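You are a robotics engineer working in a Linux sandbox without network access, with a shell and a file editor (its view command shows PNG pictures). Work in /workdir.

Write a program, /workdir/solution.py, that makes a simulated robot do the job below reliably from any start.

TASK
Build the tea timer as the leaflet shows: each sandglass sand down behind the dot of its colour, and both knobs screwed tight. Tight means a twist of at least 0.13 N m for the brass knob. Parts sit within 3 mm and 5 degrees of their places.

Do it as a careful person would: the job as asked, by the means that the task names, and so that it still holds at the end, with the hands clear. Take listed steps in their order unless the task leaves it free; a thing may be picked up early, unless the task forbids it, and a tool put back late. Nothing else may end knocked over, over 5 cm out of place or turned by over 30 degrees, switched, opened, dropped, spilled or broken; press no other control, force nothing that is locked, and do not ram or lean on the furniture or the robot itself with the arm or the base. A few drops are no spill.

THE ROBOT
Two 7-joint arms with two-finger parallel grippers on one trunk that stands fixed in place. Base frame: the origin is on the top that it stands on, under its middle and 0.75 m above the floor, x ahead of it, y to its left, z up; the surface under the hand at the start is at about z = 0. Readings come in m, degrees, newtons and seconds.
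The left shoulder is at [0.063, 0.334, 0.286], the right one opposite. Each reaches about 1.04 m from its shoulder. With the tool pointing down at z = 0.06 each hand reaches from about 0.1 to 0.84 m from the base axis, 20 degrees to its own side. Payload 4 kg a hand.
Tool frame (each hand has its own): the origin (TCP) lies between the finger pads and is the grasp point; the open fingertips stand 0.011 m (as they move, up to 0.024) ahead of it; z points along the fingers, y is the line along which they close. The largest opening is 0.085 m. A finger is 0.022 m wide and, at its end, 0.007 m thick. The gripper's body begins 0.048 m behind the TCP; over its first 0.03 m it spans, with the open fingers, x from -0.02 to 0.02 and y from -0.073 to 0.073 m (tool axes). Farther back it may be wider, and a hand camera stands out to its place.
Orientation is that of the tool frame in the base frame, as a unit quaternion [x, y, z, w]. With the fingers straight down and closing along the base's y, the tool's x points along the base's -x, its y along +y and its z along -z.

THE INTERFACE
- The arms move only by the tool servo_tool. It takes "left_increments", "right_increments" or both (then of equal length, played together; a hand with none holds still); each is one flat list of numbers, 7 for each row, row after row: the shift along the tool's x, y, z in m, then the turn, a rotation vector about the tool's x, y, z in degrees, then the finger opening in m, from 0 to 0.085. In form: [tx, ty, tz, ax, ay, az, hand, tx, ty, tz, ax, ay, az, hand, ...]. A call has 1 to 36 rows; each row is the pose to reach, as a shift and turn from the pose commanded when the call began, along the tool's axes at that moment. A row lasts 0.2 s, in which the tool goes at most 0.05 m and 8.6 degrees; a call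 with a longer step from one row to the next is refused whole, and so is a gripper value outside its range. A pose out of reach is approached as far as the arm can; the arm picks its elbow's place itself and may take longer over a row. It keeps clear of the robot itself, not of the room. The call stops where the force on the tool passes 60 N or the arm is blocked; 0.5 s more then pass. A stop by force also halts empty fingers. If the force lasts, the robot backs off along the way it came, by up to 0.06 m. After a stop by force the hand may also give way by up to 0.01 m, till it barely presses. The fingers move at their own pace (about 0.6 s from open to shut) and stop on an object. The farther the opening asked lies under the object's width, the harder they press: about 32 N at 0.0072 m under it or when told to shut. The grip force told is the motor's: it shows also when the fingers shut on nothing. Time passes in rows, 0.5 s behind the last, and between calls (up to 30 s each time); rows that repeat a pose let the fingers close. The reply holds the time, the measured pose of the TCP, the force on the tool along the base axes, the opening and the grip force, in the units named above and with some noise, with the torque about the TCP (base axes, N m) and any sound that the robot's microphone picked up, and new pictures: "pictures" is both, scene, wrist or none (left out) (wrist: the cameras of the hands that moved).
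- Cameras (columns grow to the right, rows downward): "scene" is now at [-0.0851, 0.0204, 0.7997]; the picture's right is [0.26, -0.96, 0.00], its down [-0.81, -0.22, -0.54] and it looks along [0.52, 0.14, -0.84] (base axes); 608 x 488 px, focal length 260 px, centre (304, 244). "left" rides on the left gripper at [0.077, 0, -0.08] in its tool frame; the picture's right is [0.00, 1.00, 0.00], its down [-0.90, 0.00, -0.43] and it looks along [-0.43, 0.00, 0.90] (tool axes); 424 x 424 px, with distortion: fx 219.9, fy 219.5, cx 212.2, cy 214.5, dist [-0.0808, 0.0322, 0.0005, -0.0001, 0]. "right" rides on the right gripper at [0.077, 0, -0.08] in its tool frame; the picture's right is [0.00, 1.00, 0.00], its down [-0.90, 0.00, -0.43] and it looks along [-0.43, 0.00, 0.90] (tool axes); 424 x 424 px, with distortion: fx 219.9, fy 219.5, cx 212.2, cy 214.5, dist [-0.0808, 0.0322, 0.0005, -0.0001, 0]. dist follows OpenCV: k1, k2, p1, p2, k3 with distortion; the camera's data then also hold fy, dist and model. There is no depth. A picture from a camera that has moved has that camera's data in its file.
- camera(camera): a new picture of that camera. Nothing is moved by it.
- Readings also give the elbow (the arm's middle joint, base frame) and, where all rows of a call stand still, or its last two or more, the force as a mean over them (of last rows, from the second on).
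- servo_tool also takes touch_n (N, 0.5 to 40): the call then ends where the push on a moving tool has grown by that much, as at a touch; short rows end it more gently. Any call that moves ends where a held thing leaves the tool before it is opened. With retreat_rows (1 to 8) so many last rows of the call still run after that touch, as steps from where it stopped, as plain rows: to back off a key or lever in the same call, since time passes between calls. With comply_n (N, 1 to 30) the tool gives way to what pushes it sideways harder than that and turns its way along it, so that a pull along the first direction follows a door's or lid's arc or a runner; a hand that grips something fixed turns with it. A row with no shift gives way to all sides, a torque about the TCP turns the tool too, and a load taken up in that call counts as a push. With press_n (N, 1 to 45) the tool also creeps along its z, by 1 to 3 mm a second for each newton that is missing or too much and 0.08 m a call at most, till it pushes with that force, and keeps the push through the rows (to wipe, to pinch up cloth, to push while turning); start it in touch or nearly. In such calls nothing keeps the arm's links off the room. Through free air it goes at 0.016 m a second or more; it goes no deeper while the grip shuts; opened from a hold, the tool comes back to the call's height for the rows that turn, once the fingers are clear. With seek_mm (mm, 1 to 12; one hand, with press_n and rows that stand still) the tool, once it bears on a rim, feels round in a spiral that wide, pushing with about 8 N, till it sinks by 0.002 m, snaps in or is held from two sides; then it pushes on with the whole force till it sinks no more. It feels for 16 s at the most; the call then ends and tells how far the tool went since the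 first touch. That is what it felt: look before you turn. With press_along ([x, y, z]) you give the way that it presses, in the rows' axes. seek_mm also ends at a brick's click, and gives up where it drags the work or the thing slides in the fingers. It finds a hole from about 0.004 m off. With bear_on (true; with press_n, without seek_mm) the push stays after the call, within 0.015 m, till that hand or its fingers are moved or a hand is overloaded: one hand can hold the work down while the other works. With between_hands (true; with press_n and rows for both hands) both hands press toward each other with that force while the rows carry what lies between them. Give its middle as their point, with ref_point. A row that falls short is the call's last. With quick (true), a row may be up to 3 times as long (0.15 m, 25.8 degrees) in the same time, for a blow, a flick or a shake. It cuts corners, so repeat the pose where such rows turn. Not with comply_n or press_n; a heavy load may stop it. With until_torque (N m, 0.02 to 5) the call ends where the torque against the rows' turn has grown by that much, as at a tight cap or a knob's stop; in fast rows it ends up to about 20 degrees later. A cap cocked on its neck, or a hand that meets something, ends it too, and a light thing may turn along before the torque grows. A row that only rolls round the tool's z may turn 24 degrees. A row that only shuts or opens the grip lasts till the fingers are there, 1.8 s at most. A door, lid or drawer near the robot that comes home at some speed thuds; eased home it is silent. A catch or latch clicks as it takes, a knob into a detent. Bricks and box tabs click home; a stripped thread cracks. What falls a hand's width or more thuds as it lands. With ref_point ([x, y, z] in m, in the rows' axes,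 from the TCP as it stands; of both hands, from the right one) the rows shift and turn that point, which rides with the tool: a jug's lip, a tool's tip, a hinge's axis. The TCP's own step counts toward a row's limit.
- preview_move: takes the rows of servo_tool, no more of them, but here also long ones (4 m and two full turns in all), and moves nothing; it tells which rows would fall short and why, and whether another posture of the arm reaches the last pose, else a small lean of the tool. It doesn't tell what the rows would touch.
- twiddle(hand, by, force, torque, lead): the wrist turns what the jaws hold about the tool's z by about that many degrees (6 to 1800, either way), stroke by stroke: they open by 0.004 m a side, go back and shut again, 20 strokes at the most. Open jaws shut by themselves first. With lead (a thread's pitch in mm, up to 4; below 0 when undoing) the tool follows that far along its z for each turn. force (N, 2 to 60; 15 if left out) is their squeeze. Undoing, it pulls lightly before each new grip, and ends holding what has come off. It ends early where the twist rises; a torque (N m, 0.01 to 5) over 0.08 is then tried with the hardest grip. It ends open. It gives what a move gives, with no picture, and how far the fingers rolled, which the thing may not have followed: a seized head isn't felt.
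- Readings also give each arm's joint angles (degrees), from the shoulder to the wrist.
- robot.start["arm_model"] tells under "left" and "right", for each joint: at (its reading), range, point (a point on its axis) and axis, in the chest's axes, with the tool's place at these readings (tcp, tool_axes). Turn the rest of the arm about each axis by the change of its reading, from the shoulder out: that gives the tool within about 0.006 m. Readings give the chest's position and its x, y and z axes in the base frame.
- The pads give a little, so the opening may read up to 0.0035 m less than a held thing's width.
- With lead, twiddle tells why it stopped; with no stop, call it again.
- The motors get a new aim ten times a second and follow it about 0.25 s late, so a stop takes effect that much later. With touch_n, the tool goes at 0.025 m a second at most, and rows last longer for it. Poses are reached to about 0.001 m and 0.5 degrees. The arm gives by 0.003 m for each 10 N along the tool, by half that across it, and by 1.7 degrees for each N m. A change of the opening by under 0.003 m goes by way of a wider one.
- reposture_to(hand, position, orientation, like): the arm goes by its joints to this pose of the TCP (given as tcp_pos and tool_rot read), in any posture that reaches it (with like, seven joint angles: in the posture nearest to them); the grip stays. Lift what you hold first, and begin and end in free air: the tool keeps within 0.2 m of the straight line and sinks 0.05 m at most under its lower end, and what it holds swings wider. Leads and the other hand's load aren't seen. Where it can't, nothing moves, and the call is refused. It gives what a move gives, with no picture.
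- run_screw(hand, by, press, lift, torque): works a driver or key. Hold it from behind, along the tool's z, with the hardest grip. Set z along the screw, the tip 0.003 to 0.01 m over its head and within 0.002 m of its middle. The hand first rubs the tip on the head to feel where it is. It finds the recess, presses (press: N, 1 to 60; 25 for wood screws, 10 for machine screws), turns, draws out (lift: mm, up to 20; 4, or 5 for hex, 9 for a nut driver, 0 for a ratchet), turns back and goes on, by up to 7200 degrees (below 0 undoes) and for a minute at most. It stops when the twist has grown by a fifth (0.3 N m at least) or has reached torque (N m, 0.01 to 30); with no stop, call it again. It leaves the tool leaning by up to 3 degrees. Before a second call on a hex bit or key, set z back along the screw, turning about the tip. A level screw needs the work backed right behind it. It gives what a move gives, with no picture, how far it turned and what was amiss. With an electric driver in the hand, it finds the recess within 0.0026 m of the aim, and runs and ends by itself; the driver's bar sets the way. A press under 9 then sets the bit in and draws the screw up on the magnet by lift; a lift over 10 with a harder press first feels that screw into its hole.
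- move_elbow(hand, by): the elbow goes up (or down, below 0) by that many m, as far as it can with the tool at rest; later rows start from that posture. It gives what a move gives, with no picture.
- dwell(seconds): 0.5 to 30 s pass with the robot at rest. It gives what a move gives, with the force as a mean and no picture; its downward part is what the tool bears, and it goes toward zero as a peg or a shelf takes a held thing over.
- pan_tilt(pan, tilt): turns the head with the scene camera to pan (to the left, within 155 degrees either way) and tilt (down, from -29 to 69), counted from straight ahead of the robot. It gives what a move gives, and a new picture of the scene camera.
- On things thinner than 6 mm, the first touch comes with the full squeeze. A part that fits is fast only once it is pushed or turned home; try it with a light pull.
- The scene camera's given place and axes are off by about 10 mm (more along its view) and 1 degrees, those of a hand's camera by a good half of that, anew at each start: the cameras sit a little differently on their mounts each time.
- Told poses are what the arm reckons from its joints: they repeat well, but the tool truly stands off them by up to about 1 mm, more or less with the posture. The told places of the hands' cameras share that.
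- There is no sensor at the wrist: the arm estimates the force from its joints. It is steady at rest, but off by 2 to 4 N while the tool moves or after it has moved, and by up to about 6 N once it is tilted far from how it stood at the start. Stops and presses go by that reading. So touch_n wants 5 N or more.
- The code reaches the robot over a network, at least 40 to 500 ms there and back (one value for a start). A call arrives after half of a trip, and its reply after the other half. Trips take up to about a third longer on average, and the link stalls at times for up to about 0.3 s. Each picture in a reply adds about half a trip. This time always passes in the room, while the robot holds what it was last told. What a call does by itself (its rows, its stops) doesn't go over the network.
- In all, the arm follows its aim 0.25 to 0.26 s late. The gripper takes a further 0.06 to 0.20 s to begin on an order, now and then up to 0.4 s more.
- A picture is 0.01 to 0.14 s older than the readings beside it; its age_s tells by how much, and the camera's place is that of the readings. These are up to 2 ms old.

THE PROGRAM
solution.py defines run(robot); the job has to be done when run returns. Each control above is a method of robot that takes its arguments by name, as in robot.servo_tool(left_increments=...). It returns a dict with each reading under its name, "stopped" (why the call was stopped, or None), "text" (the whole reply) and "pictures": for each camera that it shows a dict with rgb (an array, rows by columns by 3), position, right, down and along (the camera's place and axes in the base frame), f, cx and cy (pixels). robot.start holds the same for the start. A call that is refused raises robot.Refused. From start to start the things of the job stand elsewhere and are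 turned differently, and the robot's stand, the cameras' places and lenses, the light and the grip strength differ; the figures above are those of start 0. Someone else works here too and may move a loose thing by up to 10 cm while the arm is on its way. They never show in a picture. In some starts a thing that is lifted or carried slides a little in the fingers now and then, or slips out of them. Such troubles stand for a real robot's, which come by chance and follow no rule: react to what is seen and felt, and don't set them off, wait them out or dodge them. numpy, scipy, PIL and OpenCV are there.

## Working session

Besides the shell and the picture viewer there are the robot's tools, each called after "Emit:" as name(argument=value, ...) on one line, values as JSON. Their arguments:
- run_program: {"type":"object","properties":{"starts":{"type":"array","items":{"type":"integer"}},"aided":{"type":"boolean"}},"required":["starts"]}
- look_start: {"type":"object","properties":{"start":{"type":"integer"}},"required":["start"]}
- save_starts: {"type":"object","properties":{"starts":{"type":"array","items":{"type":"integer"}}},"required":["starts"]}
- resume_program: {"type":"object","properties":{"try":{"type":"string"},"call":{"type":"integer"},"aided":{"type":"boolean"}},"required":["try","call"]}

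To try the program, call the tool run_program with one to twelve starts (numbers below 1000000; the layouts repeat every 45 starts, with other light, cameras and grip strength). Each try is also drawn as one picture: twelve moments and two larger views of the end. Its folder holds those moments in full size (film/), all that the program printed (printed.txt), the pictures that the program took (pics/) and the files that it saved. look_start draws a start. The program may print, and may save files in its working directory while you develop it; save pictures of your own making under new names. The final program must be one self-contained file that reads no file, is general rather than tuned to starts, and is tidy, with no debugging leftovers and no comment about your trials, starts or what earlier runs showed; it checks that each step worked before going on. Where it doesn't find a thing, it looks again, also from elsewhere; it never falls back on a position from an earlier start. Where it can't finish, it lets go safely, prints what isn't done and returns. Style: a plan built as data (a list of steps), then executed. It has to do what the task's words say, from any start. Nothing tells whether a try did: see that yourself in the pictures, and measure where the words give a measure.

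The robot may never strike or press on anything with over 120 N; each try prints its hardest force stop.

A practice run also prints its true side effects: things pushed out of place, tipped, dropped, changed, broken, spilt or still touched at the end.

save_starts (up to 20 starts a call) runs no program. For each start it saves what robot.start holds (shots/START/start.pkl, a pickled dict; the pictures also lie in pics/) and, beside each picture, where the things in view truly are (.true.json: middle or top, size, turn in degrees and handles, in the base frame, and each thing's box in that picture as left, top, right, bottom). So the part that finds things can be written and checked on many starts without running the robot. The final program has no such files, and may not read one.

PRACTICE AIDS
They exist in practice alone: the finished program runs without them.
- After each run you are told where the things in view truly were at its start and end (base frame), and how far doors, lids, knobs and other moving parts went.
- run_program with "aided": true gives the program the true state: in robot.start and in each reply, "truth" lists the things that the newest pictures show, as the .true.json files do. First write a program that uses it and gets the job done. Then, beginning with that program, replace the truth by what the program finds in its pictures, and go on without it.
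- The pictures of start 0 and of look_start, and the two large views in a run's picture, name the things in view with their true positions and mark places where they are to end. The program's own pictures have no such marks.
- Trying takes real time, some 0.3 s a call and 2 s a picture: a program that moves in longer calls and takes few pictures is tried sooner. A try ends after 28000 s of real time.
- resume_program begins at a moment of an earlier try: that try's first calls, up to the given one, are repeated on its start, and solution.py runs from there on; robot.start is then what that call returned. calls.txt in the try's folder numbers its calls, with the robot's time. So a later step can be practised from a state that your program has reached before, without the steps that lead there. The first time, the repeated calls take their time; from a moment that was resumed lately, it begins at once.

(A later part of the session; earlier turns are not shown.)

View /workdir/v/a.png

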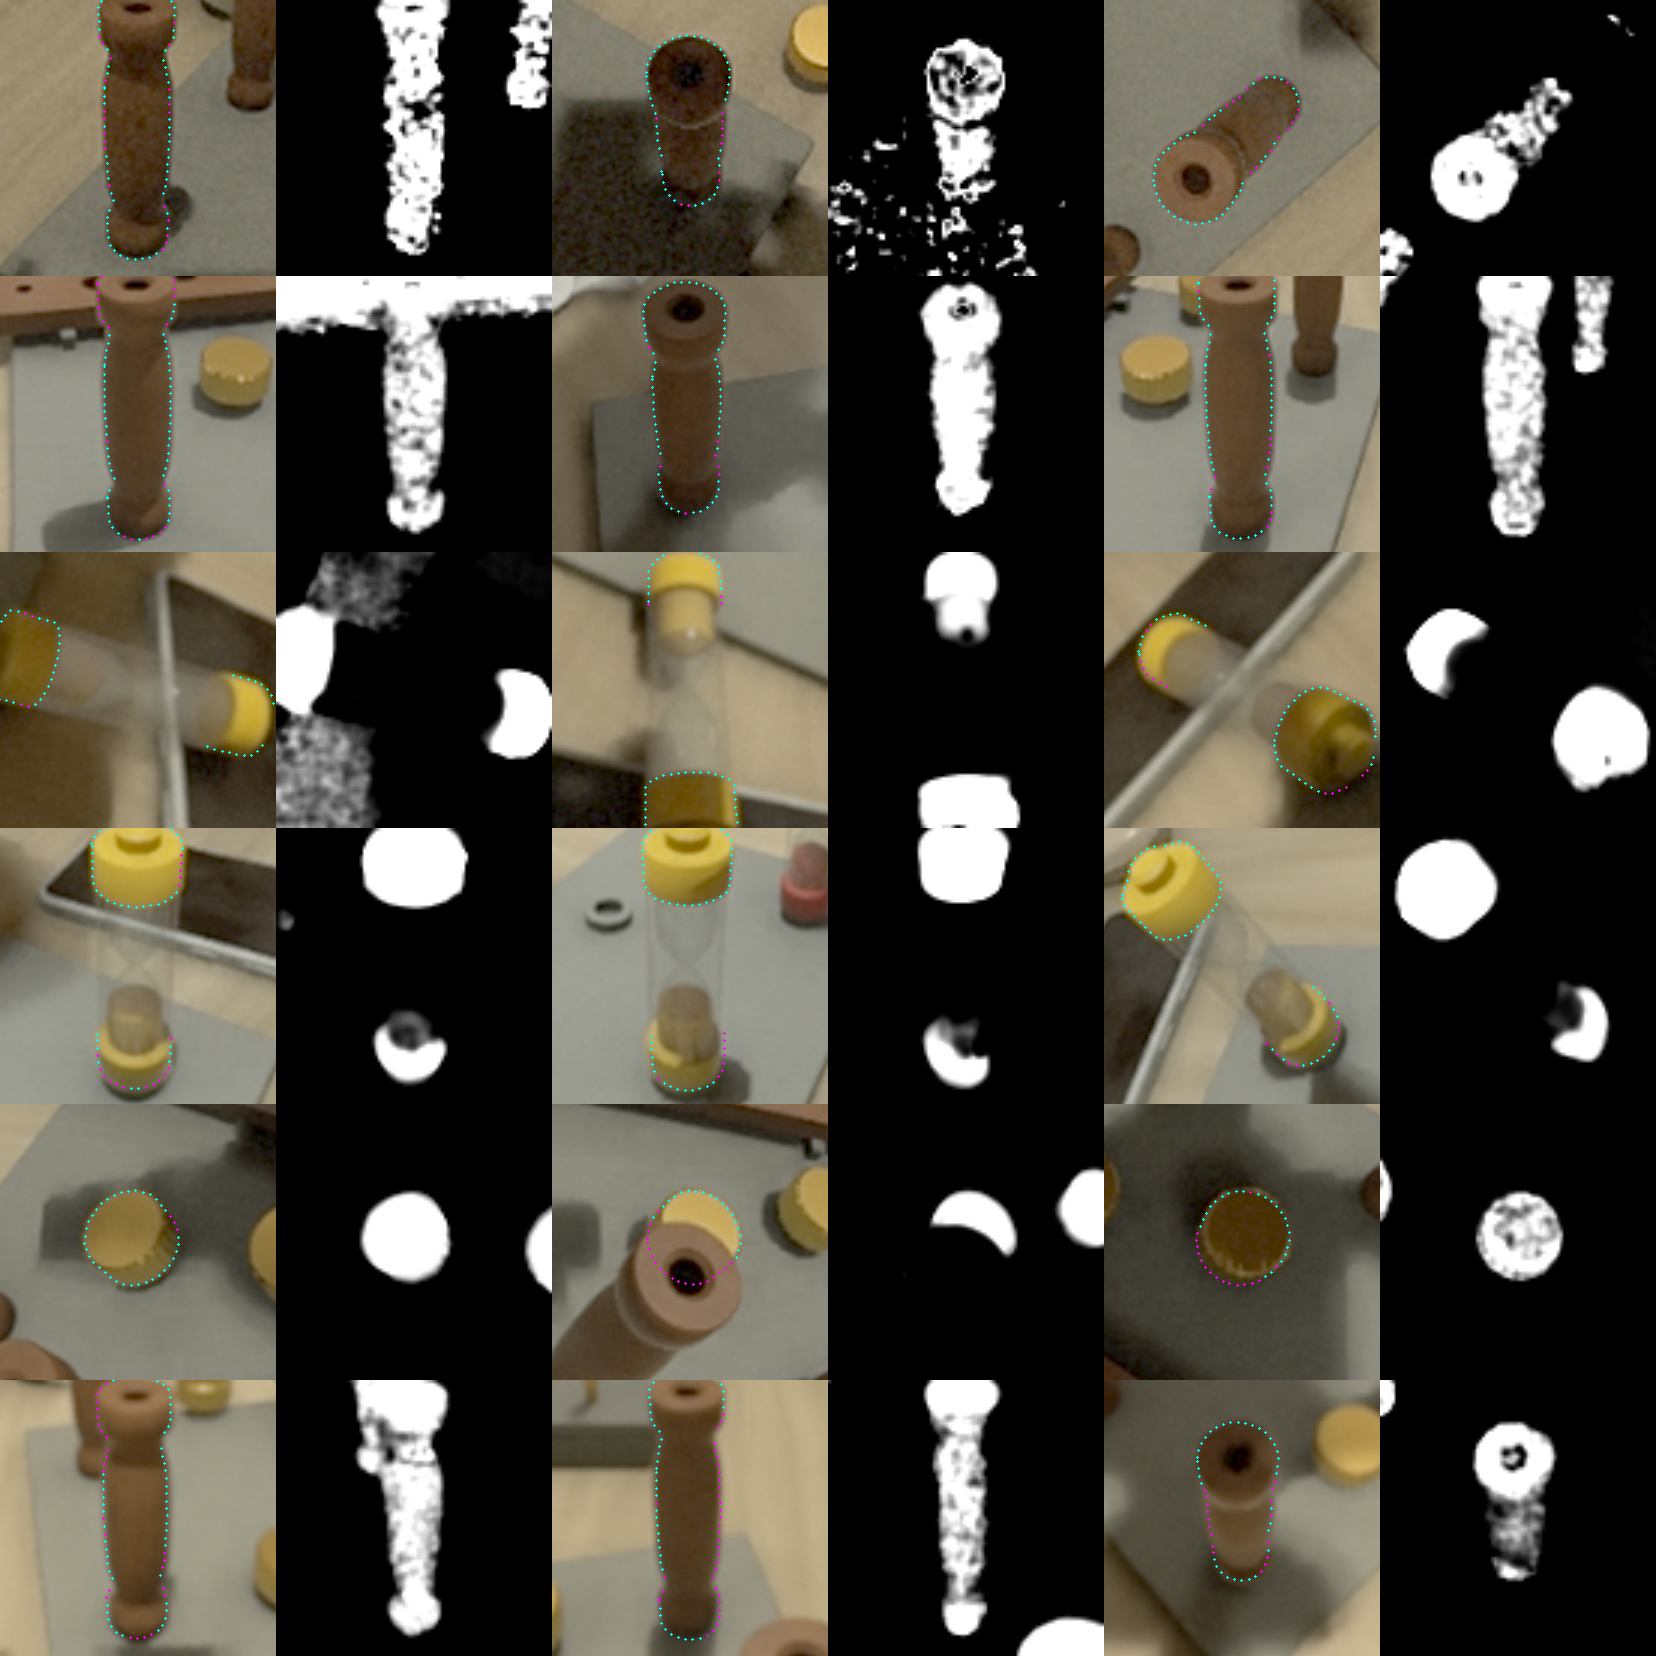

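```bash
cd /workdir && cat build.py && wc -l src/* dev/*.py && cat src/00_head.py src/10_geometry.py src/20_arm.py
```

```text
#!/usr/bin/env python
"""build.py [extra files...]: concatenates src/*.py (and dev extras) into solution.py"""
import glob,sys,os
os.chdir(os.path.dirname(os.path.abspath(__file__)))
lib=''.join(open(f).read() for f in sorted(glob.glob('src/*.py'))).rstrip()+'\n'
open('dev/lib.py','w').write(lib)
open('solution.py','w').write(lib+''.join('\n\n'+open(f).read() for f in sys.argv[1:]))
print(len(lib.splitlines()),'lines')
    27 src/00_head.py
    98 src/10_geometry.py
   129 src/20_arm.py
   175 src/30_view.py
    70 src/40_parts.py
    80 src/45_find.py
   172 src/50_rig.py
    54 dev/base.py
    23 dev/fake.py
    14 dev/kin.py
   749 dev/lib.py
    21 dev/m1.py
    16 dev/m2.py
    29 dev/m3.py
    16 dev/m4.py
    10 dev/recs.py
    15 dev/show.py
    11 dev/t1.py
    44 dev/t2.py
    55 dev/t3.py
    25 dev/t4.py
    21 dev/t5.py
    16 dev/t6.py
    52 dev/t7.py
    11 dev/t8.py
    23 dev/truth.py
    24 dev/vis0.py
    27 dev/vt.py
    52 dev/x_collect.py
  2059 total
"""Builds the tea timer of the leaflet: sandglasses, pillars, top plate, knobs.

The job is the list PLAN at the end of this file. Every part is found with the hand
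cameras, picked with a grasp that also suits its place, measured in the fingers, lowered
by touch and looked at again. Lengths are in metres and angles in degrees unless a table
says otherwise; a pose is a 4 x 4 matrix in the base frame.
"""
import itertools
from collections import namedtuple
from dataclasses import dataclass, field

import cv2
import numpy as np
from scipy import ndimage
from scipy.optimize import least_squares
from scipy.sparse.csgraph import dijkstra
from scipy.spatial.transform import Rotation

MM = 1e-3
X, Y, Z = np.eye(3)
HANDS = ("left", "right")


class Trouble(Exception):
    """A step did not work out as planned."""


# ---------------------------------------------------------------- geometry

def shift(offset):
    offset = np.asarray(offset, float)
    pose = np.tile(np.eye(4), offset.shape[:-1] + (1, 1))
    pose[..., :3, 3] = offset
    return pose


def spin(vector):
    """Poses that turn by rotation vectors (radians)."""
    vector = np.asarray(vector, float)
    pose = shift(np.zeros_like(vector))
    matrices = Rotation.from_rotvec(vector.reshape(-1, 3)).as_matrix()
    pose[..., :3, :3] = matrices.reshape(vector.shape + (3,))
    return pose


def turn(axis, degrees):
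    return spin(np.radians(degrees)[..., None] * axis)


def rotation_vector(pose):
    matrices = pose[..., :3, :3]
    return Rotation.from_matrix(matrices.reshape(-1, 3, 3)).as_rotvec().reshape(matrices.shape[:-1])


def nudge(six):
    """A small shift and turn, given as six numbers."""
    return shift(six[..., :3]) @ spin(six[..., 3:])


def carry(pose, points):
    return points @ np.swapaxes(pose[..., :3, :3], -1, -2) + pose[..., None, :3, 3]


def length(vector):
    return np.linalg.norm(vector, axis=-1)


def unit(vector):
    return vector / np.maximum(length(vector), 1e-12)[..., None]


def angle(first, second):
    return np.degrees(np.arccos(np.clip(np.sum(unit(first) * unit(second), -1), -1, 1)))


def along(point, axis):
    """Poses at the points with z along the axes, and x pointing upward where it can."""
    axis = unit(np.asarray(axis, float))
    side = unit(np.cross(axis, np.where(np.abs(axis[..., 2:]) > 0.95, X, Z)))
    pose = shift(point + 0 * axis)
    pose[..., :3, :3] = np.stack([np.cross(side, axis), side, axis], -1)
    return pose


def between(start, end, count):
    """Even steps from one pose to another, the first left out."""
    step = np.linalg.inv(start) @ end
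    six = np.r_[step[:3, 3], rotation_vector(step)]
    return start @ nudge(np.arange(1, count + 1)[:, None] / count * six)


# A box of half sizes `half`, widened by `radius` round its z and by `pad` all over.
Solid = namedtuple("Solid", "pose half radius pad", defaults=(0.0, 0.0))


def box(low, high, frame=np.eye(4)):
    low, high = np.array(low), np.array(high)
    return Solid(frame @ shift((low + high) / 2), (high - low) / 2)


def drum(frame, radius, low, high):
    return Solid(frame @ shift(Z * (low + high) / 2), Z * (high - low) / 2, radius)


def capsule(start, end, radius):
    start, end = np.array(start), np.array(end)
    return Solid(along((start + end) / 2, end - start), Z * length(end - start) / 2, 0.0, radius)


def distance(points, solids):
    """How far each point is from the nearest of the solids."""
    flat = points.reshape(-1, 3).T.astype(np.float32)
    nearest = np.full(flat.shape[1], 9.0, np.float32)
    for solid in solids:
        pose = solid.pose.astype(np.float32)
        x, y, z = np.abs(pose[:3, :3].T @ (flat - pose[:3, 3:])) - np.float32(solid.half)[:, None]
        flank = _outside(x, y) - np.float32(solid.radius)
        np.minimum(nearest, _outside(flank, z) - np.float32(solid.pad), out=nearest)
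    return nearest.reshape(points.shape[:-1])


def _outside(a, b):
    return np.sqrt(np.maximum(a, 0) ** 2 + np.maximum(b, 0) ** 2) + np.minimum(np.maximum(a, b), 0)


# ---------------------------------------------------------------- the arms

# Balls (mm) that cover a finger, mirrored in x: x, out from the pad, back from the tip, radius.
FINGER_BALLS = np.array([
    (11, 0, 0, 0), (11, 7, 0, 0), (11, 13.5, 7, 0), (7.5, 3.5, 3.5, 3.5), (2, 3.5, 3.5, 3.5),
    (5, 7, 13, 7), (5, 7, 24, 7), (5, 8, 35, 8), (8, 13, 45, 12), (7, 21, 52, 12)]) * MM
# Balls (mm) that cover the gripper's body and its camera: x, y, z in the tool frame, radius.
BODY_BALLS = np.array([
    (0, 0, -68, 20), (0, 22, -68, 20), (0, -22, -68, 20), (0, 0, -105, 43), (0, 0, -135, 44),
    (0, 0, -170, 47), (0, 0, -215, 50), (0, 0, -260, 52), (-42, 0, -108, 28), (55, 0, -110, 26),
    (82, 0, -103, 31), (60, 22, -162, 33), (60, -22, -162, 33)]) * MM
KNUCKLE = np.array([7, 57, -78, 15]) * MM
JOINT_MARGIN = 11.0
SWIVELS = np.arange(-90, 91, 15)


def fingertip(opening):
    """How far the fingertips stand ahead of the TCP: the fingers swing on links."""
    return np.sqrt(0.05715 ** 2 - (opening / 2 - 0.0049) ** 2) - 0.032


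def hand_balls(opening):
    finger = FINGER_BALLS * (1, 1, -1, 1) + (0, opening / 2, fingertip(opening), 0)
    finger = np.vstack([finger, (finger[-1] + KNUCKLE) / 2, KNUCKLE])
    mirrored = [finger * (x, y, 1, 1) for x in (1, -1) for y in (1, -1)]
    return np.vstack(mirrored + [BODY_BALLS])


def ball_clearance(poses, balls, solids):
    """The least gap between the solids and the balls that ride on each pose."""
    return (distance(carry(poses, balls[:, :3]), solids) - balls[:, 3]).min(-1)


class Arm:
    """Kinematics and bulk of one arm, from the robot's own model of it."""

    def __init__(self, name, start):
        model = start["arm_model"][name]
        chest = shift(start["chest position"])
        chest[:3, :3] = np.array(start["chest axes"]).T
        self.at = np.array(model["at"])
        self.low, self.high = np.array(model["range"]).T
        self.points = carry(chest, np.array(model["point"]))
        self.axes = unit(np.array(model["axis"]) @ chest[:3, :3].T)
        self.twists = np.zeros((7, 4, 4))
        self.twists[:, :3, :3] = np.cross(np.eye(3), self.axes[:, None])
        self.twists[:, :3, 3] = np.cross(self.points, self.axes)
        tool = Rotation.from_matrix(np.array(model["tool_axes"]).T).as_rotvec()
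        self.tool = chest @ shift(model["tcp"]) @ spin(tool)
        points, axes, tool = self.frames(np.zeros(7))
        self.signs = np.sign(axes.sum(1))
        self.shoulder = np.r_[points[0, :2], points[1, 2]]
        self.upper, self.fore, self.hand = np.diff([*points[1::2, 2], tool[2, 3]])

    def frames(self, joints):
        """The joints' points and axes, and the tool's pose."""
        change = np.radians(joints - self.at)[..., None, None]
        steps = np.eye(4) + np.sin(change) * self.twists + (1 - np.cos(change)) * (self.twists @ self.twists)
        total, points, axes = np.eye(4), [], []
        for i in range(7):
            total = total @ steps[..., i, :, :]
            points.append(total[..., :3, :3] @ self.points[i] + total[..., :3, 3])
            axes.append(total[..., :3, :3] @ self.axes[i])
        return np.stack(points, -2), np.stack(axes, -2), total @ self.tool

    def postures(self, poses):
        """Rough joint angles for each pose, for all swivels of the elbow, and how awkward they are."""
        poses = poses[..., None, :, :]
        reach = poses[..., :3, 3] - self.hand * poses[..., :3, 2] - self.shoulder
        span, line = length(reach)[..., None], unit(reach)
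        up = unit(Z - line * line[..., 2:])
        swivel = np.radians(SWIVELS)[:, None]
        foot = (self.upper ** 2 - self.fore ** 2 + span ** 2) / (2 * span)
        rise = np.sqrt(np.maximum(self.upper ** 2 - foot ** 2, 0))
        elbow = foot * line + rise * (up * np.cos(swivel) + np.cross(line, up) * np.sin(swivel))
        found = []
        for shoulder_side, wrist_side in itertools.product((1, -1), repeat=2):
            frame, joints = np.eye(4), []
            for link, side in ((elbow, shoulder_side), (reach - elbow, 1), (poses[..., :3, 2], wrist_side)):
                x, y, z = np.moveaxis((unit(link)[..., None, :] @ frame[..., :3, :3])[..., 0, :], -1, 0)
                joints += [np.degrees(np.arctan2(side * y, side * x)), side * np.degrees(np.arccos(z.clip(-1, 1)))]
                frame = frame @ turn(Z, joints[-2]) @ turn(Y, joints[-1])
            rest = np.swapaxes(frame[..., :3, :3], -1, -2) @ poses[..., :3, :3]
            joints.append(np.degrees(np.arctan2(-rest[..., 1, 0], -rest[..., 0, 0])))
            found.append(np.stack(joints, -1) * self.signs)
        joints = np.concatenate(found, -2)
        awkward = np.tile((SWIVELS / 60) ** 2, 4) + np.sum((joints[..., [2, 4]] / 150) ** 2, -1)
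        return joints, awkward + self.strain(joints)

    def strain(self, joints):
        """A cost that grows toward the joints' ends and is endless close to them."""
        room = np.minimum(joints - self.low, self.high - joints).min(-1)
        return np.where(room > JOINT_MARGIN, np.maximum(1 - room / 35, 0) ** 2 * 3, np.inf)

    def follow(self, joints, poses, rounds=2):
        """The joint angles along a row of poses, moving the joints as little as the servo does."""
        track = []
        for pose in poses:
            for _ in range(rounds):
                points, axes, tool = self.frames(joints)
                jacobian = np.concatenate([np.cross(axes, tool[..., None, :3, 3] - points), axes], -1)
                error = np.concatenate([pose[:3, 3] - tool[..., :3, 3],
                                        rotation_vector(pose @ np.linalg.inv(tool))], -1)
                gram = np.swapaxes(jacobian, -1, -2) @ jacobian + 1e-5 * np.eye(6)
                joints = joints + np.degrees(jacobian @ np.linalg.solve(gram, error[..., None]))[..., 0]
            track.append(joints)
        return np.stack(track, -2)

    def clearance(self, joints, balls, solids):
        """The least gap that the hand's balls and the links keep from the solids and the upper arm."""
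        points, _, tool = self.frames(joints)
        shoulder, elbow, wrist = (points[..., i:i + 1, :] for i in (1, 3, 5))
        upper = shoulder + (elbow - shoulder) * np.array([[0.4], [0.6], [0.8], [1.0]])
        fore = elbow + (wrist - elbow) * np.array([[0.25], [0.5], [0.75], [1.0]])
        radii = np.array([65, 65, 70, 80, 65, 60, 60, 70]) * MM
        links = (distance(np.concatenate([upper, fore], -2), solids) - radii).min(-1)
        bulk = balls[balls[:, 3] > 0.01]
        own = length(carry(tool, bulk[:, :3])[..., None, :] - upper[..., None, :, :]) - bulk[:, 3:] - radii[:4]
        return np.minimum.reduce([links, own.min((-1, -2)), ball_clearance(tool, balls, solids)])

    def solids(self, joints):
        """The arm as an obstacle to the other one."""
        points, _, tool = self.frames(joints)
        palm, camera, mount = carry(tool, np.array([(0, 0, -0.05), (0.07, 0, -0.11), (0.05, 0, -0.17)]))
        return [capsule(points[1], points[3], 0.075), capsule(points[3], points[5], 0.065),
                capsule(points[5], palm, 0.06), capsule(camera, mount, 0.055),
                box((-0.03, -0.08, -0.1), (0.03, 0.08, 0.03), tool)]
```

```bash
cd /workdir && cat src/30_view.py src/40_parts.py src/45_find.py
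```

```text
# ---------------------------------------------------------------- pictures

def ramp(value, low, high):
    return np.clip((value - low) / (high - low), 0, 1)


def sample(image, pixels):
    grid = pixels.astype(np.float32).reshape(len(pixels), -1, 2)
    return cv2.remap(image, grid, None, cv2.INTER_LINEAR).reshape(pixels.shape[:-1] + image.shape[2:])


def finger_blocks(opening):
    """Corner points, in the tool frame, of the parts of a gripper that stand in its camera's view."""
    half, tip = opening / 2, fingertip(opening)
    sections = [(0.011, half, half + 0.008, tip), (0.011, half, half + 0.0145, tip - 0.007),
                (0.011, half, half + 0.016, tip - 0.036), (0.02, half + 0.001, half + 0.034, tip - 0.044),
                (0.02, half + 0.001, half + 0.036, tip - 0.054), (0.02, 0.008, 0.075, -0.075)]
    blocks = [np.array([(x * wide, side * y, z) for wide, *ys, z in pair for x in (-1, 1) for y in ys])
              for pair in zip(sections, sections[1:]) for side in (-1, 1)]
    return blocks + [np.array(list(itertools.product((-0.02, 0.02), (-0.04, 0.04), (-0.05, -0.075))))]


class View:
    """One picture of a hand camera. `mount` is the error of that camera's place, shared by all its views."""

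    def __init__(self, picture, mount, tool, opening):
        self.mount, self.tool, self.opening = mount, tool, opening
        axes = Rotation.from_matrix(np.c_[picture["right"], picture["down"], picture["along"]])
        self.told = shift(picture["position"]) @ spin(axes.as_rotvec())
        self.focal = np.array([picture["f"], picture["fy"]])
        self.centre = np.array([picture["cx"], picture["cy"]])
        self.distortion = picture["dist"]
        self.rgb = cv2.GaussianBlur(picture["rgb"].astype(np.float32), (0, 0), 0.6)
        self.mask_fingers()
        self.colours = self._colours()

    def mask_fingers(self):
        self.free = np.ones(self.rgb.shape[:2], np.float32)
        for block in finger_blocks(self.opening):
            corners = self.project(carry(self.tool, block)).round().astype(np.int32)
            cv2.fillConvexPoly(self.free, cv2.convexHull(corners), 0)

    def _colours(self):
        """How well each pixel fits each material. Shade makes a colour warmer, but hardly redder."""
        smooth = cv2.GaussianBlur(self.rgb, (0, 0), 0.7) + 4
        red, green, blue = np.moveaxis(np.log(smooth), -1, 0)
        redness = 0.91 * (red - green) + 0.41 * (blue - green)
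        redness -= np.median(redness[self.free > 0])
        warmth = 0.41 * (red - green) - 0.91 * (blue - green)
        shade = 1 - ramp(red, np.log(22), np.log(130))
        pure_red = ramp(redness - 0.3 * warmth, 0.12, 0.35)
        return {"green": ramp(-redness - 0.35 * warmth, 0.0, 0.25) * ramp(-redness, 0.1, 0.3),
                "red": pure_red,
                "yellow": ramp(warmth - 0.55 * shade, 0.45, 0.8) * ramp(-redness, -0.15, -0.02),
                "walnut": ramp(redness - 0.07 * shade, 0.05, 0.12) * (1 - pure_red)}

    @property
    def pose(self):
        return self.told @ nudge(self.mount)

    def project(self, points, pose=None):
        pose = self.pose if pose is None else pose
        x, y, z = np.moveaxis(carry(np.linalg.inv(pose), points), -1, 0)
        z = np.maximum(z, 0.3 * np.hypot(x, y) + 1e-6)
        x, y = x / z, y / z
        k1, k2, p1, p2, k3 = self.distortion
        r = x * x + y * y
        gain = 1 + r * (k1 + r * (k2 + r * k3))
        bent = [x * gain + 2 * p1 * x * y + p2 * (r + 2 * x * x), y * gain + p1 * (r + 2 * y * y) + 2 * p2 * x * y]
        return np.stack(bent, -1) * self.focal + self.centre

    def sees(self, points, solids):
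        """Which of the points lie in the picture, behind neither the fingers nor the solids."""
        rays = unit(self.pose[:3, 3] - points)[:, None] * np.arange(0.004, 0.16, 0.008)[:, None]
        return (sample(self.free, self.project(points)) > 0.99) & (distance(points[:, None] + rays, solids).min(1) > 0)


# A convex piece of a thing: its corner points and its material (None for clear glass).
Piece = namedtuple("Piece", "points colour")
# The pose that fits a thing's outline to the pictures, and how much of that outline they bear out.
Fit = namedtuple("Fit", "pose support")


def lathe(colour, profile, x=0.0, y=0.0):
    """A round piece from its (radius, height) profile in mm."""
    around = np.linspace(0, 2 * np.pi, 24, endpoint=False)
    rings = [np.c_[x + r * np.cos(around), y + r * np.sin(around), np.full(24, z)] for r, z in profile]
    return Piece(np.vstack(rings) * MM, colour)


def outline(view, pieces, pose, solids):
    """For each piece, the points of its outline that the view sees, and their outward normals in pixels."""
    loops = []
    for piece in pieces:
        pixels = view.project(carry(pose, piece.points))
        order = cv2.convexHull(pixels.astype(np.float32), returnPoints=False)[:, 0]
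        sides = np.roll(pixels[order], -1, 0) - pixels[order]
        depth = length(carry(pose, piece.points).mean(0) - view.pose[:3, 3])
        loops.append((piece.points[order], pixels[order], length(sides), unit(sides[:, ::-1] * (1, -1)), depth))
    for piece, (corners, _, lengths, normals, depth) in zip(pieces, loops):
        marks = np.r_[0, np.cumsum(lengths)]
        if piece.colour is None or not 10 < marks[-1] < 2500:
            continue
        place = np.interp(np.arange(0, marks[-1], 2.5), marks, np.arange(len(marks)))
        side = place.astype(int)
        points = corners[side] + (place - side)[:, None] * (np.roll(corners, -1, 0) - corners)[side]
        pixels = view.project(carry(pose, points))
        keep = view.sees(carry(pose, points), solids)
        for cover, (_, start, _, outward, cover_depth) in zip(pieces, loops):
            if cover is not piece and (cover.colour == piece.colour or cover_depth < depth):
                keep &= np.sum((pixels[:, None] - start) * outward, -1).max(1) > 0.7
        if keep.any():
            yield points[keep], normals[side[keep]], piece.colour


def find_edges(view, pixels, normals, colour, span):
    """Where, within `span` pixels along each normal, the colour ends, and how clearly."""
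    steps = np.arange(-span - 3, span + 3.1, 0.5)
    lines = pixels[:, None] + normals[:, None] * steps[:, None]
    drop = ndimage.correlate1d(sample(view.colours[colour], lines), np.repeat([0.2, 0, -0.2], [5, 1, 5]), axis=1)
    contrast = length(np.gradient(sample(view.rgb, lines), axis=1))
    contrast /= contrast.max(1, keepdims=True) + 1e-3
    score = np.maximum(drop, 0) * contrast * np.exp(-0.5 * (steps / (span + 1)) ** 2)
    rows, best = np.arange(len(pixels)), np.argmax(score[:, 6:-6], 1) + 6
    before, peak, after = (score[rows, best + k] for k in (-1, 0, 1))
    offset = steps[best] + np.clip(0.25 * (after - before) / (2 * peak - before - after + 1e-6), -0.5, 0.5)
    clear = ramp(drop[rows, best], 0.15, 0.5) * sample(view.free, lines[rows, best + 2])
    return pixels + normals * offset[:, None], clear


def fit(pieces, pose, views, spread, solids=(), frame=None, spans=(6, 4, 3, 2, 2), mount=None):
    """Draws a thing's outline onto the edges in the views.

    `spread` tells how far the pose may be off, along and about the axes of `frame` (mm and
    degrees). With `mount`, that camera error is corrected as well, in place.
    """
    frame = shift(pose[:3, 3]) if frame is None else frame
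    local = np.linalg.inv(frame) @ pose
    mount_spread = np.zeros(6) if mount is None else np.repeat([6.0, 0.5], 3)
    scale = np.r_[spread, mount_spread] * np.tile(np.repeat([MM, np.radians(1)], 3), 2)
    state = np.zeros(12 + 2 * len(views))
    if mount is not None:
        state[6:12] = mount / scale[6:]
    trials = np.vstack([np.zeros(12), np.eye(12) * 1e-3])
    support = 0.0
    for span in spans:
        six = (state[:12] + trials) * scale
        poses = frame @ nudge(six[:, :6]) @ local
        slopes, gaps, weights = [], [], []
        for number, view in enumerate(views):
            cameras = view.told @ nudge(six[:, 6:]) if view.mount is mount else view.pose
            sway = slice(12 + 2 * number, 14 + 2 * number)
            for points, normals, colour in outline(view, pieces, poses[0], solids):
                pixels = view.project(carry(poses, points), cameras) + 0.5 * state[sway]
                edges, clear = find_edges(view, pixels[0], normals, colour, span)
                slope = np.zeros((len(points), len(state)))
                slope[:, :12] = np.sum((pixels[1:] - pixels[0]) * normals, -1).T / 1e-3
                slope[:, sway] = 0.5 * normals
                slopes.append(slope)
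                gaps.append(np.sum((edges - pixels[0]) * normals, -1))
                weights.append(clear)
        if not slopes:
            return Fit(pose, 0.0)
        slopes, gaps, weights = np.vstack(slopes), np.concatenate(gaps), np.concatenate(weights)
        step = np.zeros(len(state))
        for _ in range(5):
            robust = slopes.T * (weights / (1 + ((gaps - slopes @ step) / (0.3 * span + 0.1)) ** 2) ** 2)
            step = np.linalg.solve(robust @ slopes + np.eye(len(state)), robust @ gaps - state)
        state += step
        support = np.sum(weights / (1 + ((gaps - slopes @ step) / 1.2) ** 4)) / (len(gaps) + 10)
        if mount is not None:
            mount[:] = state[6:12] * scale[6:]
    return Fit(frame @ nudge(state[:6] * scale[:6]) @ local, support)


# ---------------------------------------------------------------- the parts

GLASS_COLOURS = ("green", "yellow", "red")
FOOT_TOP, ROD_TOP = 0.024, 0.131
SOCKET_Y, ROD_Y = (0.04, 0.0, -0.04), (0.072, -0.072)
DOTS = np.array([(-0.027, y, FOOT_TOP) for y in SOCKET_Y])


def foot_pieces(colours):
    dots = [lathe(colour, [(8.25, z)], x, y) for colour, (x, y, z) in zip(colours, DOTS / MM)]
    rods = [lathe("yellow", profile, 0, y / MM) for y in ROD_Y
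            for profile in ([(2.8, FOOT_TOP / MM), (2.8, 120)], [(2.6, 120), (2.6, ROD_TOP / MM)])]
    return dots + rods


def both_ends(colour, *profiles):
    return [lathe(colour, [(r, side * z) for r, z in profile]) for profile in profiles for side in (1, -1)]


def points_mm(xs, ys, zs):
    return np.array(list(itertools.product(xs, ys, zs))) * MM


def leanings(tilts, step=10):
    """Turns that lean a thing's axis by each of the tilts, toward every side."""
    return [turn(Z, bearing) @ turn(Y, tilt) for tilt in tilts for bearing in range(0, 360, step)]


@dataclass
class Kind:
    """The build of a sort of part. Its own frame has the origin in its middle and z up as it is to sit."""
    colour: str
    pieces: list
    solid: Solid
    inside: np.ndarray    # points that show its colour; a search hangs the first on a coloured spot
    beside: np.ndarray    # points around it that do not
    rests: list           # the ways it may be turned when it is found


def sandglass(colour):
    tube = lathe(None, [(11, -30.5), (11, 30.5)])
    return Kind(colour, both_ends(colour, [(11.9, 30.4), (11.9, 42.3)], [(6, 42.3), (5.5, 48)]) + [tube],
                drum(np.eye(4), 0.012, -0.048, 0.048),
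                inside=points_mm((0, 6, -6), (0, 6, -6), (37, -37)),
                beside=np.vstack([points_mm((-16, 16), (-16, 16), (-37, 0, 37)), points_mm([0], [0], (-60, 0, 60))]),
                rests=[np.eye(4)] + leanings((68, 79, 90, 101, 112)))


PILLAR = Kind("walnut", both_ends("walnut", [(7.5, 30.5), (9.6, 34.3), (9.6, 42.4)])
              + [lathe("walnut", [(6.5, -30), (8.8, -17), (9.3, 0), (8.8, 17), (6.5, 30)])],
              drum(np.eye(4), 0.01, -0.0425, 0.0425),
              inside=points_mm([0], [0], (0, 12, -12, 24, -24, 36, -36)),
              beside=np.vstack([points_mm((-14, 14), (-14, 14), (-30, 0, 30)), points_mm((-4, 4), (-4, 4), (-54, 54))]),
              rests=[np.eye(4)] + leanings((70, 80, 90)))
PLATE = Kind("walnut", [Piece(points_mm((-20, 20), (-87, 87), (-5.5, 5.5)), "walnut")],
             box((-0.02, -0.087, -0.0055), (0.02, 0.087, 0.0055)),
             inside=points_mm((0, 13, -13), (0, 20, -20, 56, -56, 80, -80), [0]),
             beside=np.vstack([points_mm((-29, 29), (-70, 0, 70), [0]), points_mm((-12, 0, 12), (-96, 96), [0])]),
             rests=[turn(Z, bearing) @ turn(X, tilt) for bearing in range(-90, 90, 5) for tilt in (-8, 0, 8)])
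KNOB = Kind("yellow", [lathe("yellow", [(12.7, -2.8), (13.3, -2), (13.3, 8.7), (12.6, 9.6)]), lathe("yellow", [(7, -9.4), (7, -2.5)])],
            drum(np.eye(4), 0.0135, -0.0095, 0.0095),
            inside=points_mm((0, 7, -7), (0, 7, -7), (2, 6)),
            beside=np.vstack([points_mm((-17, 17), (-17, 17), [3]), points_mm((-6, 6), (-6, 6), (-19, 19))]),
            rests=[np.eye(4), turn(X, 180)] + leanings([90], 45))


def lowest(kind, poses):
    return carry(poses, np.vstack([piece.points for piece in kind.pieces])[::3])[..., 2].min(-1)


# ---------------------------------------------------------------- finding things

def lattice(low, high, cell):
    return np.stack(np.meshgrid(*[np.arange(a, b + 1e-9, cell) for a, b in zip(low, high)], indexing="ij"), -1)


def spot_foot(view, centre, span):
    """The best row of three dots on the foot's level: its score, the foot's pose and the dots' colours."""
    cell = 0.002
    grid = lattice((*(centre[:2] - span), FOOT_TOP), (*(centre[:2] + span), FOOT_TOP), cell)[:, :, 0]
    pixels = view.project(grid)
    radius = np.hypot(*np.mgrid[-8:9, -8:9])
    core, ring = radius <= 3, np.abs(radius - 7) <= 1
    blobs = {colour: cv2.filter2D(sample(view.colours[colour] * view.free, pixels), -1, core / core.sum() - ring / ring.sum())
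             for colour in GLASS_COLOURS}
    best = (0.0, None, None)
    for bearing, colours in itertools.product(range(-80, 81, 4), itertools.permutations(GLASS_COLOURS)):
        facing = turn(Z, bearing)
        steps = np.round(carry(facing, DOTS - DOTS[1])[:, :2] / cell).astype(int)
        three = np.stack([np.roll(blobs[colour], -step, (0, 1)) for colour, step in zip(colours, steps)])
        score = 0.7 * three.min(0) + 0.3 * three.mean(0)
        if score.max() > best[0]:
            best = (score.max(), shift(grid.reshape(-1, 3)[np.argmax(score)]) @ facing @ shift(-DOTS[1]), colours)
    return best


def calibrate(views, foot, colours):
    """Finds how a camera sits on its mount from its views of the foot, and with that the foot's pose."""
    mount = views[0].mount
    spots = [(view, *spot_foot(view, foot[:3, 3], 0.12)) for view in views]
    seen = [(view, view.project(carry(pose, DOTS))) for view, score, pose, order in spots if score > 0.35 and order == colours]
    if len(seen) < 3:
        return Fit(foot, 0.0)

    def placed(values):
        return foot @ shift((values[6] * MM, values[7] * MM, 0)) @ turn(Z, values[8])

    def misfit(values):
        mount[:] = values[:6] * np.repeat([0.006, 0.008], 3)
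        return np.concatenate([(view.project(carry(placed(values), DOTS)) - pixels).ravel() for view, pixels in seen] + [values[:6]])

    values = least_squares(misfit, np.zeros(9), loss="soft_l1").x
    misfit(values)
    for view in views:
        view.mask_fingers()
    return fit(foot_pieces(colours), placed(values), views, (5, 5, 0.5, 0.1, 0.1, 3), mount=mount)


def search(kind, views, low, high, solids):
    """Fits of a part to the spots between two corners that show its colour in the views, the best first."""
    cell = 0.004
    grid = lattice(low, high, cell).astype(np.float32)
    total, count = 0.0, 0.0
    for view in views:
        pixels = view.project(grid)
        both = sample(np.dstack([np.log(view.colours[kind.colour] + 0.2) * view.free, view.free]), pixels)
        total, count = total + both[..., 0], count + both[..., 1]
    volume = (np.exp(total / np.maximum(count, 1e-6)) - 0.2) * (count > 1.9)
    smooth = ndimage.gaussian_filter(volume, 1.2)
    peaks = (smooth > 0.25) & (smooth > 0.9 * ndimage.maximum_filter(smooth, 5))
    seeds = grid[peaks][distance(grid[peaks], solids) > 0.004]
    if not len(seeds):
        return []
    seeds = seeds[::len(seeds) * len(kind.rests) // 60000 + 1]
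    rests = np.array(kind.rests) @ shift(-kind.inside[0])
    poses = (shift(seeds)[:, None] @ rests)[np.abs(seeds[:, 2:] + lowest(kind, rests) - 0.012) < 0.022]

    def shown(points):
        return ndimage.map_coordinates(volume, np.moveaxis((carry(poses, points) - low) / cell, -1, 0), order=1).mean(-1)

    score = shown(kind.inside) - shown(kind.beside)
    fits = []
    while len(fits) < 8 and len(score) and score.max() > 0.2:
        pose = poses[np.argmax(score)]
        fits.append(fit(kind.pieces, pose, views, (8, 8, 8, 15, 15, 15), solids))
        alike = np.abs(carry(poses, kind.beside[[0, -1]]) - carry(pose, kind.beside[[0, -1]])).max((1, 2)) < 0.013
        score[alike] = 0
    return sorted(fits, key=lambda found: -found.support)
```

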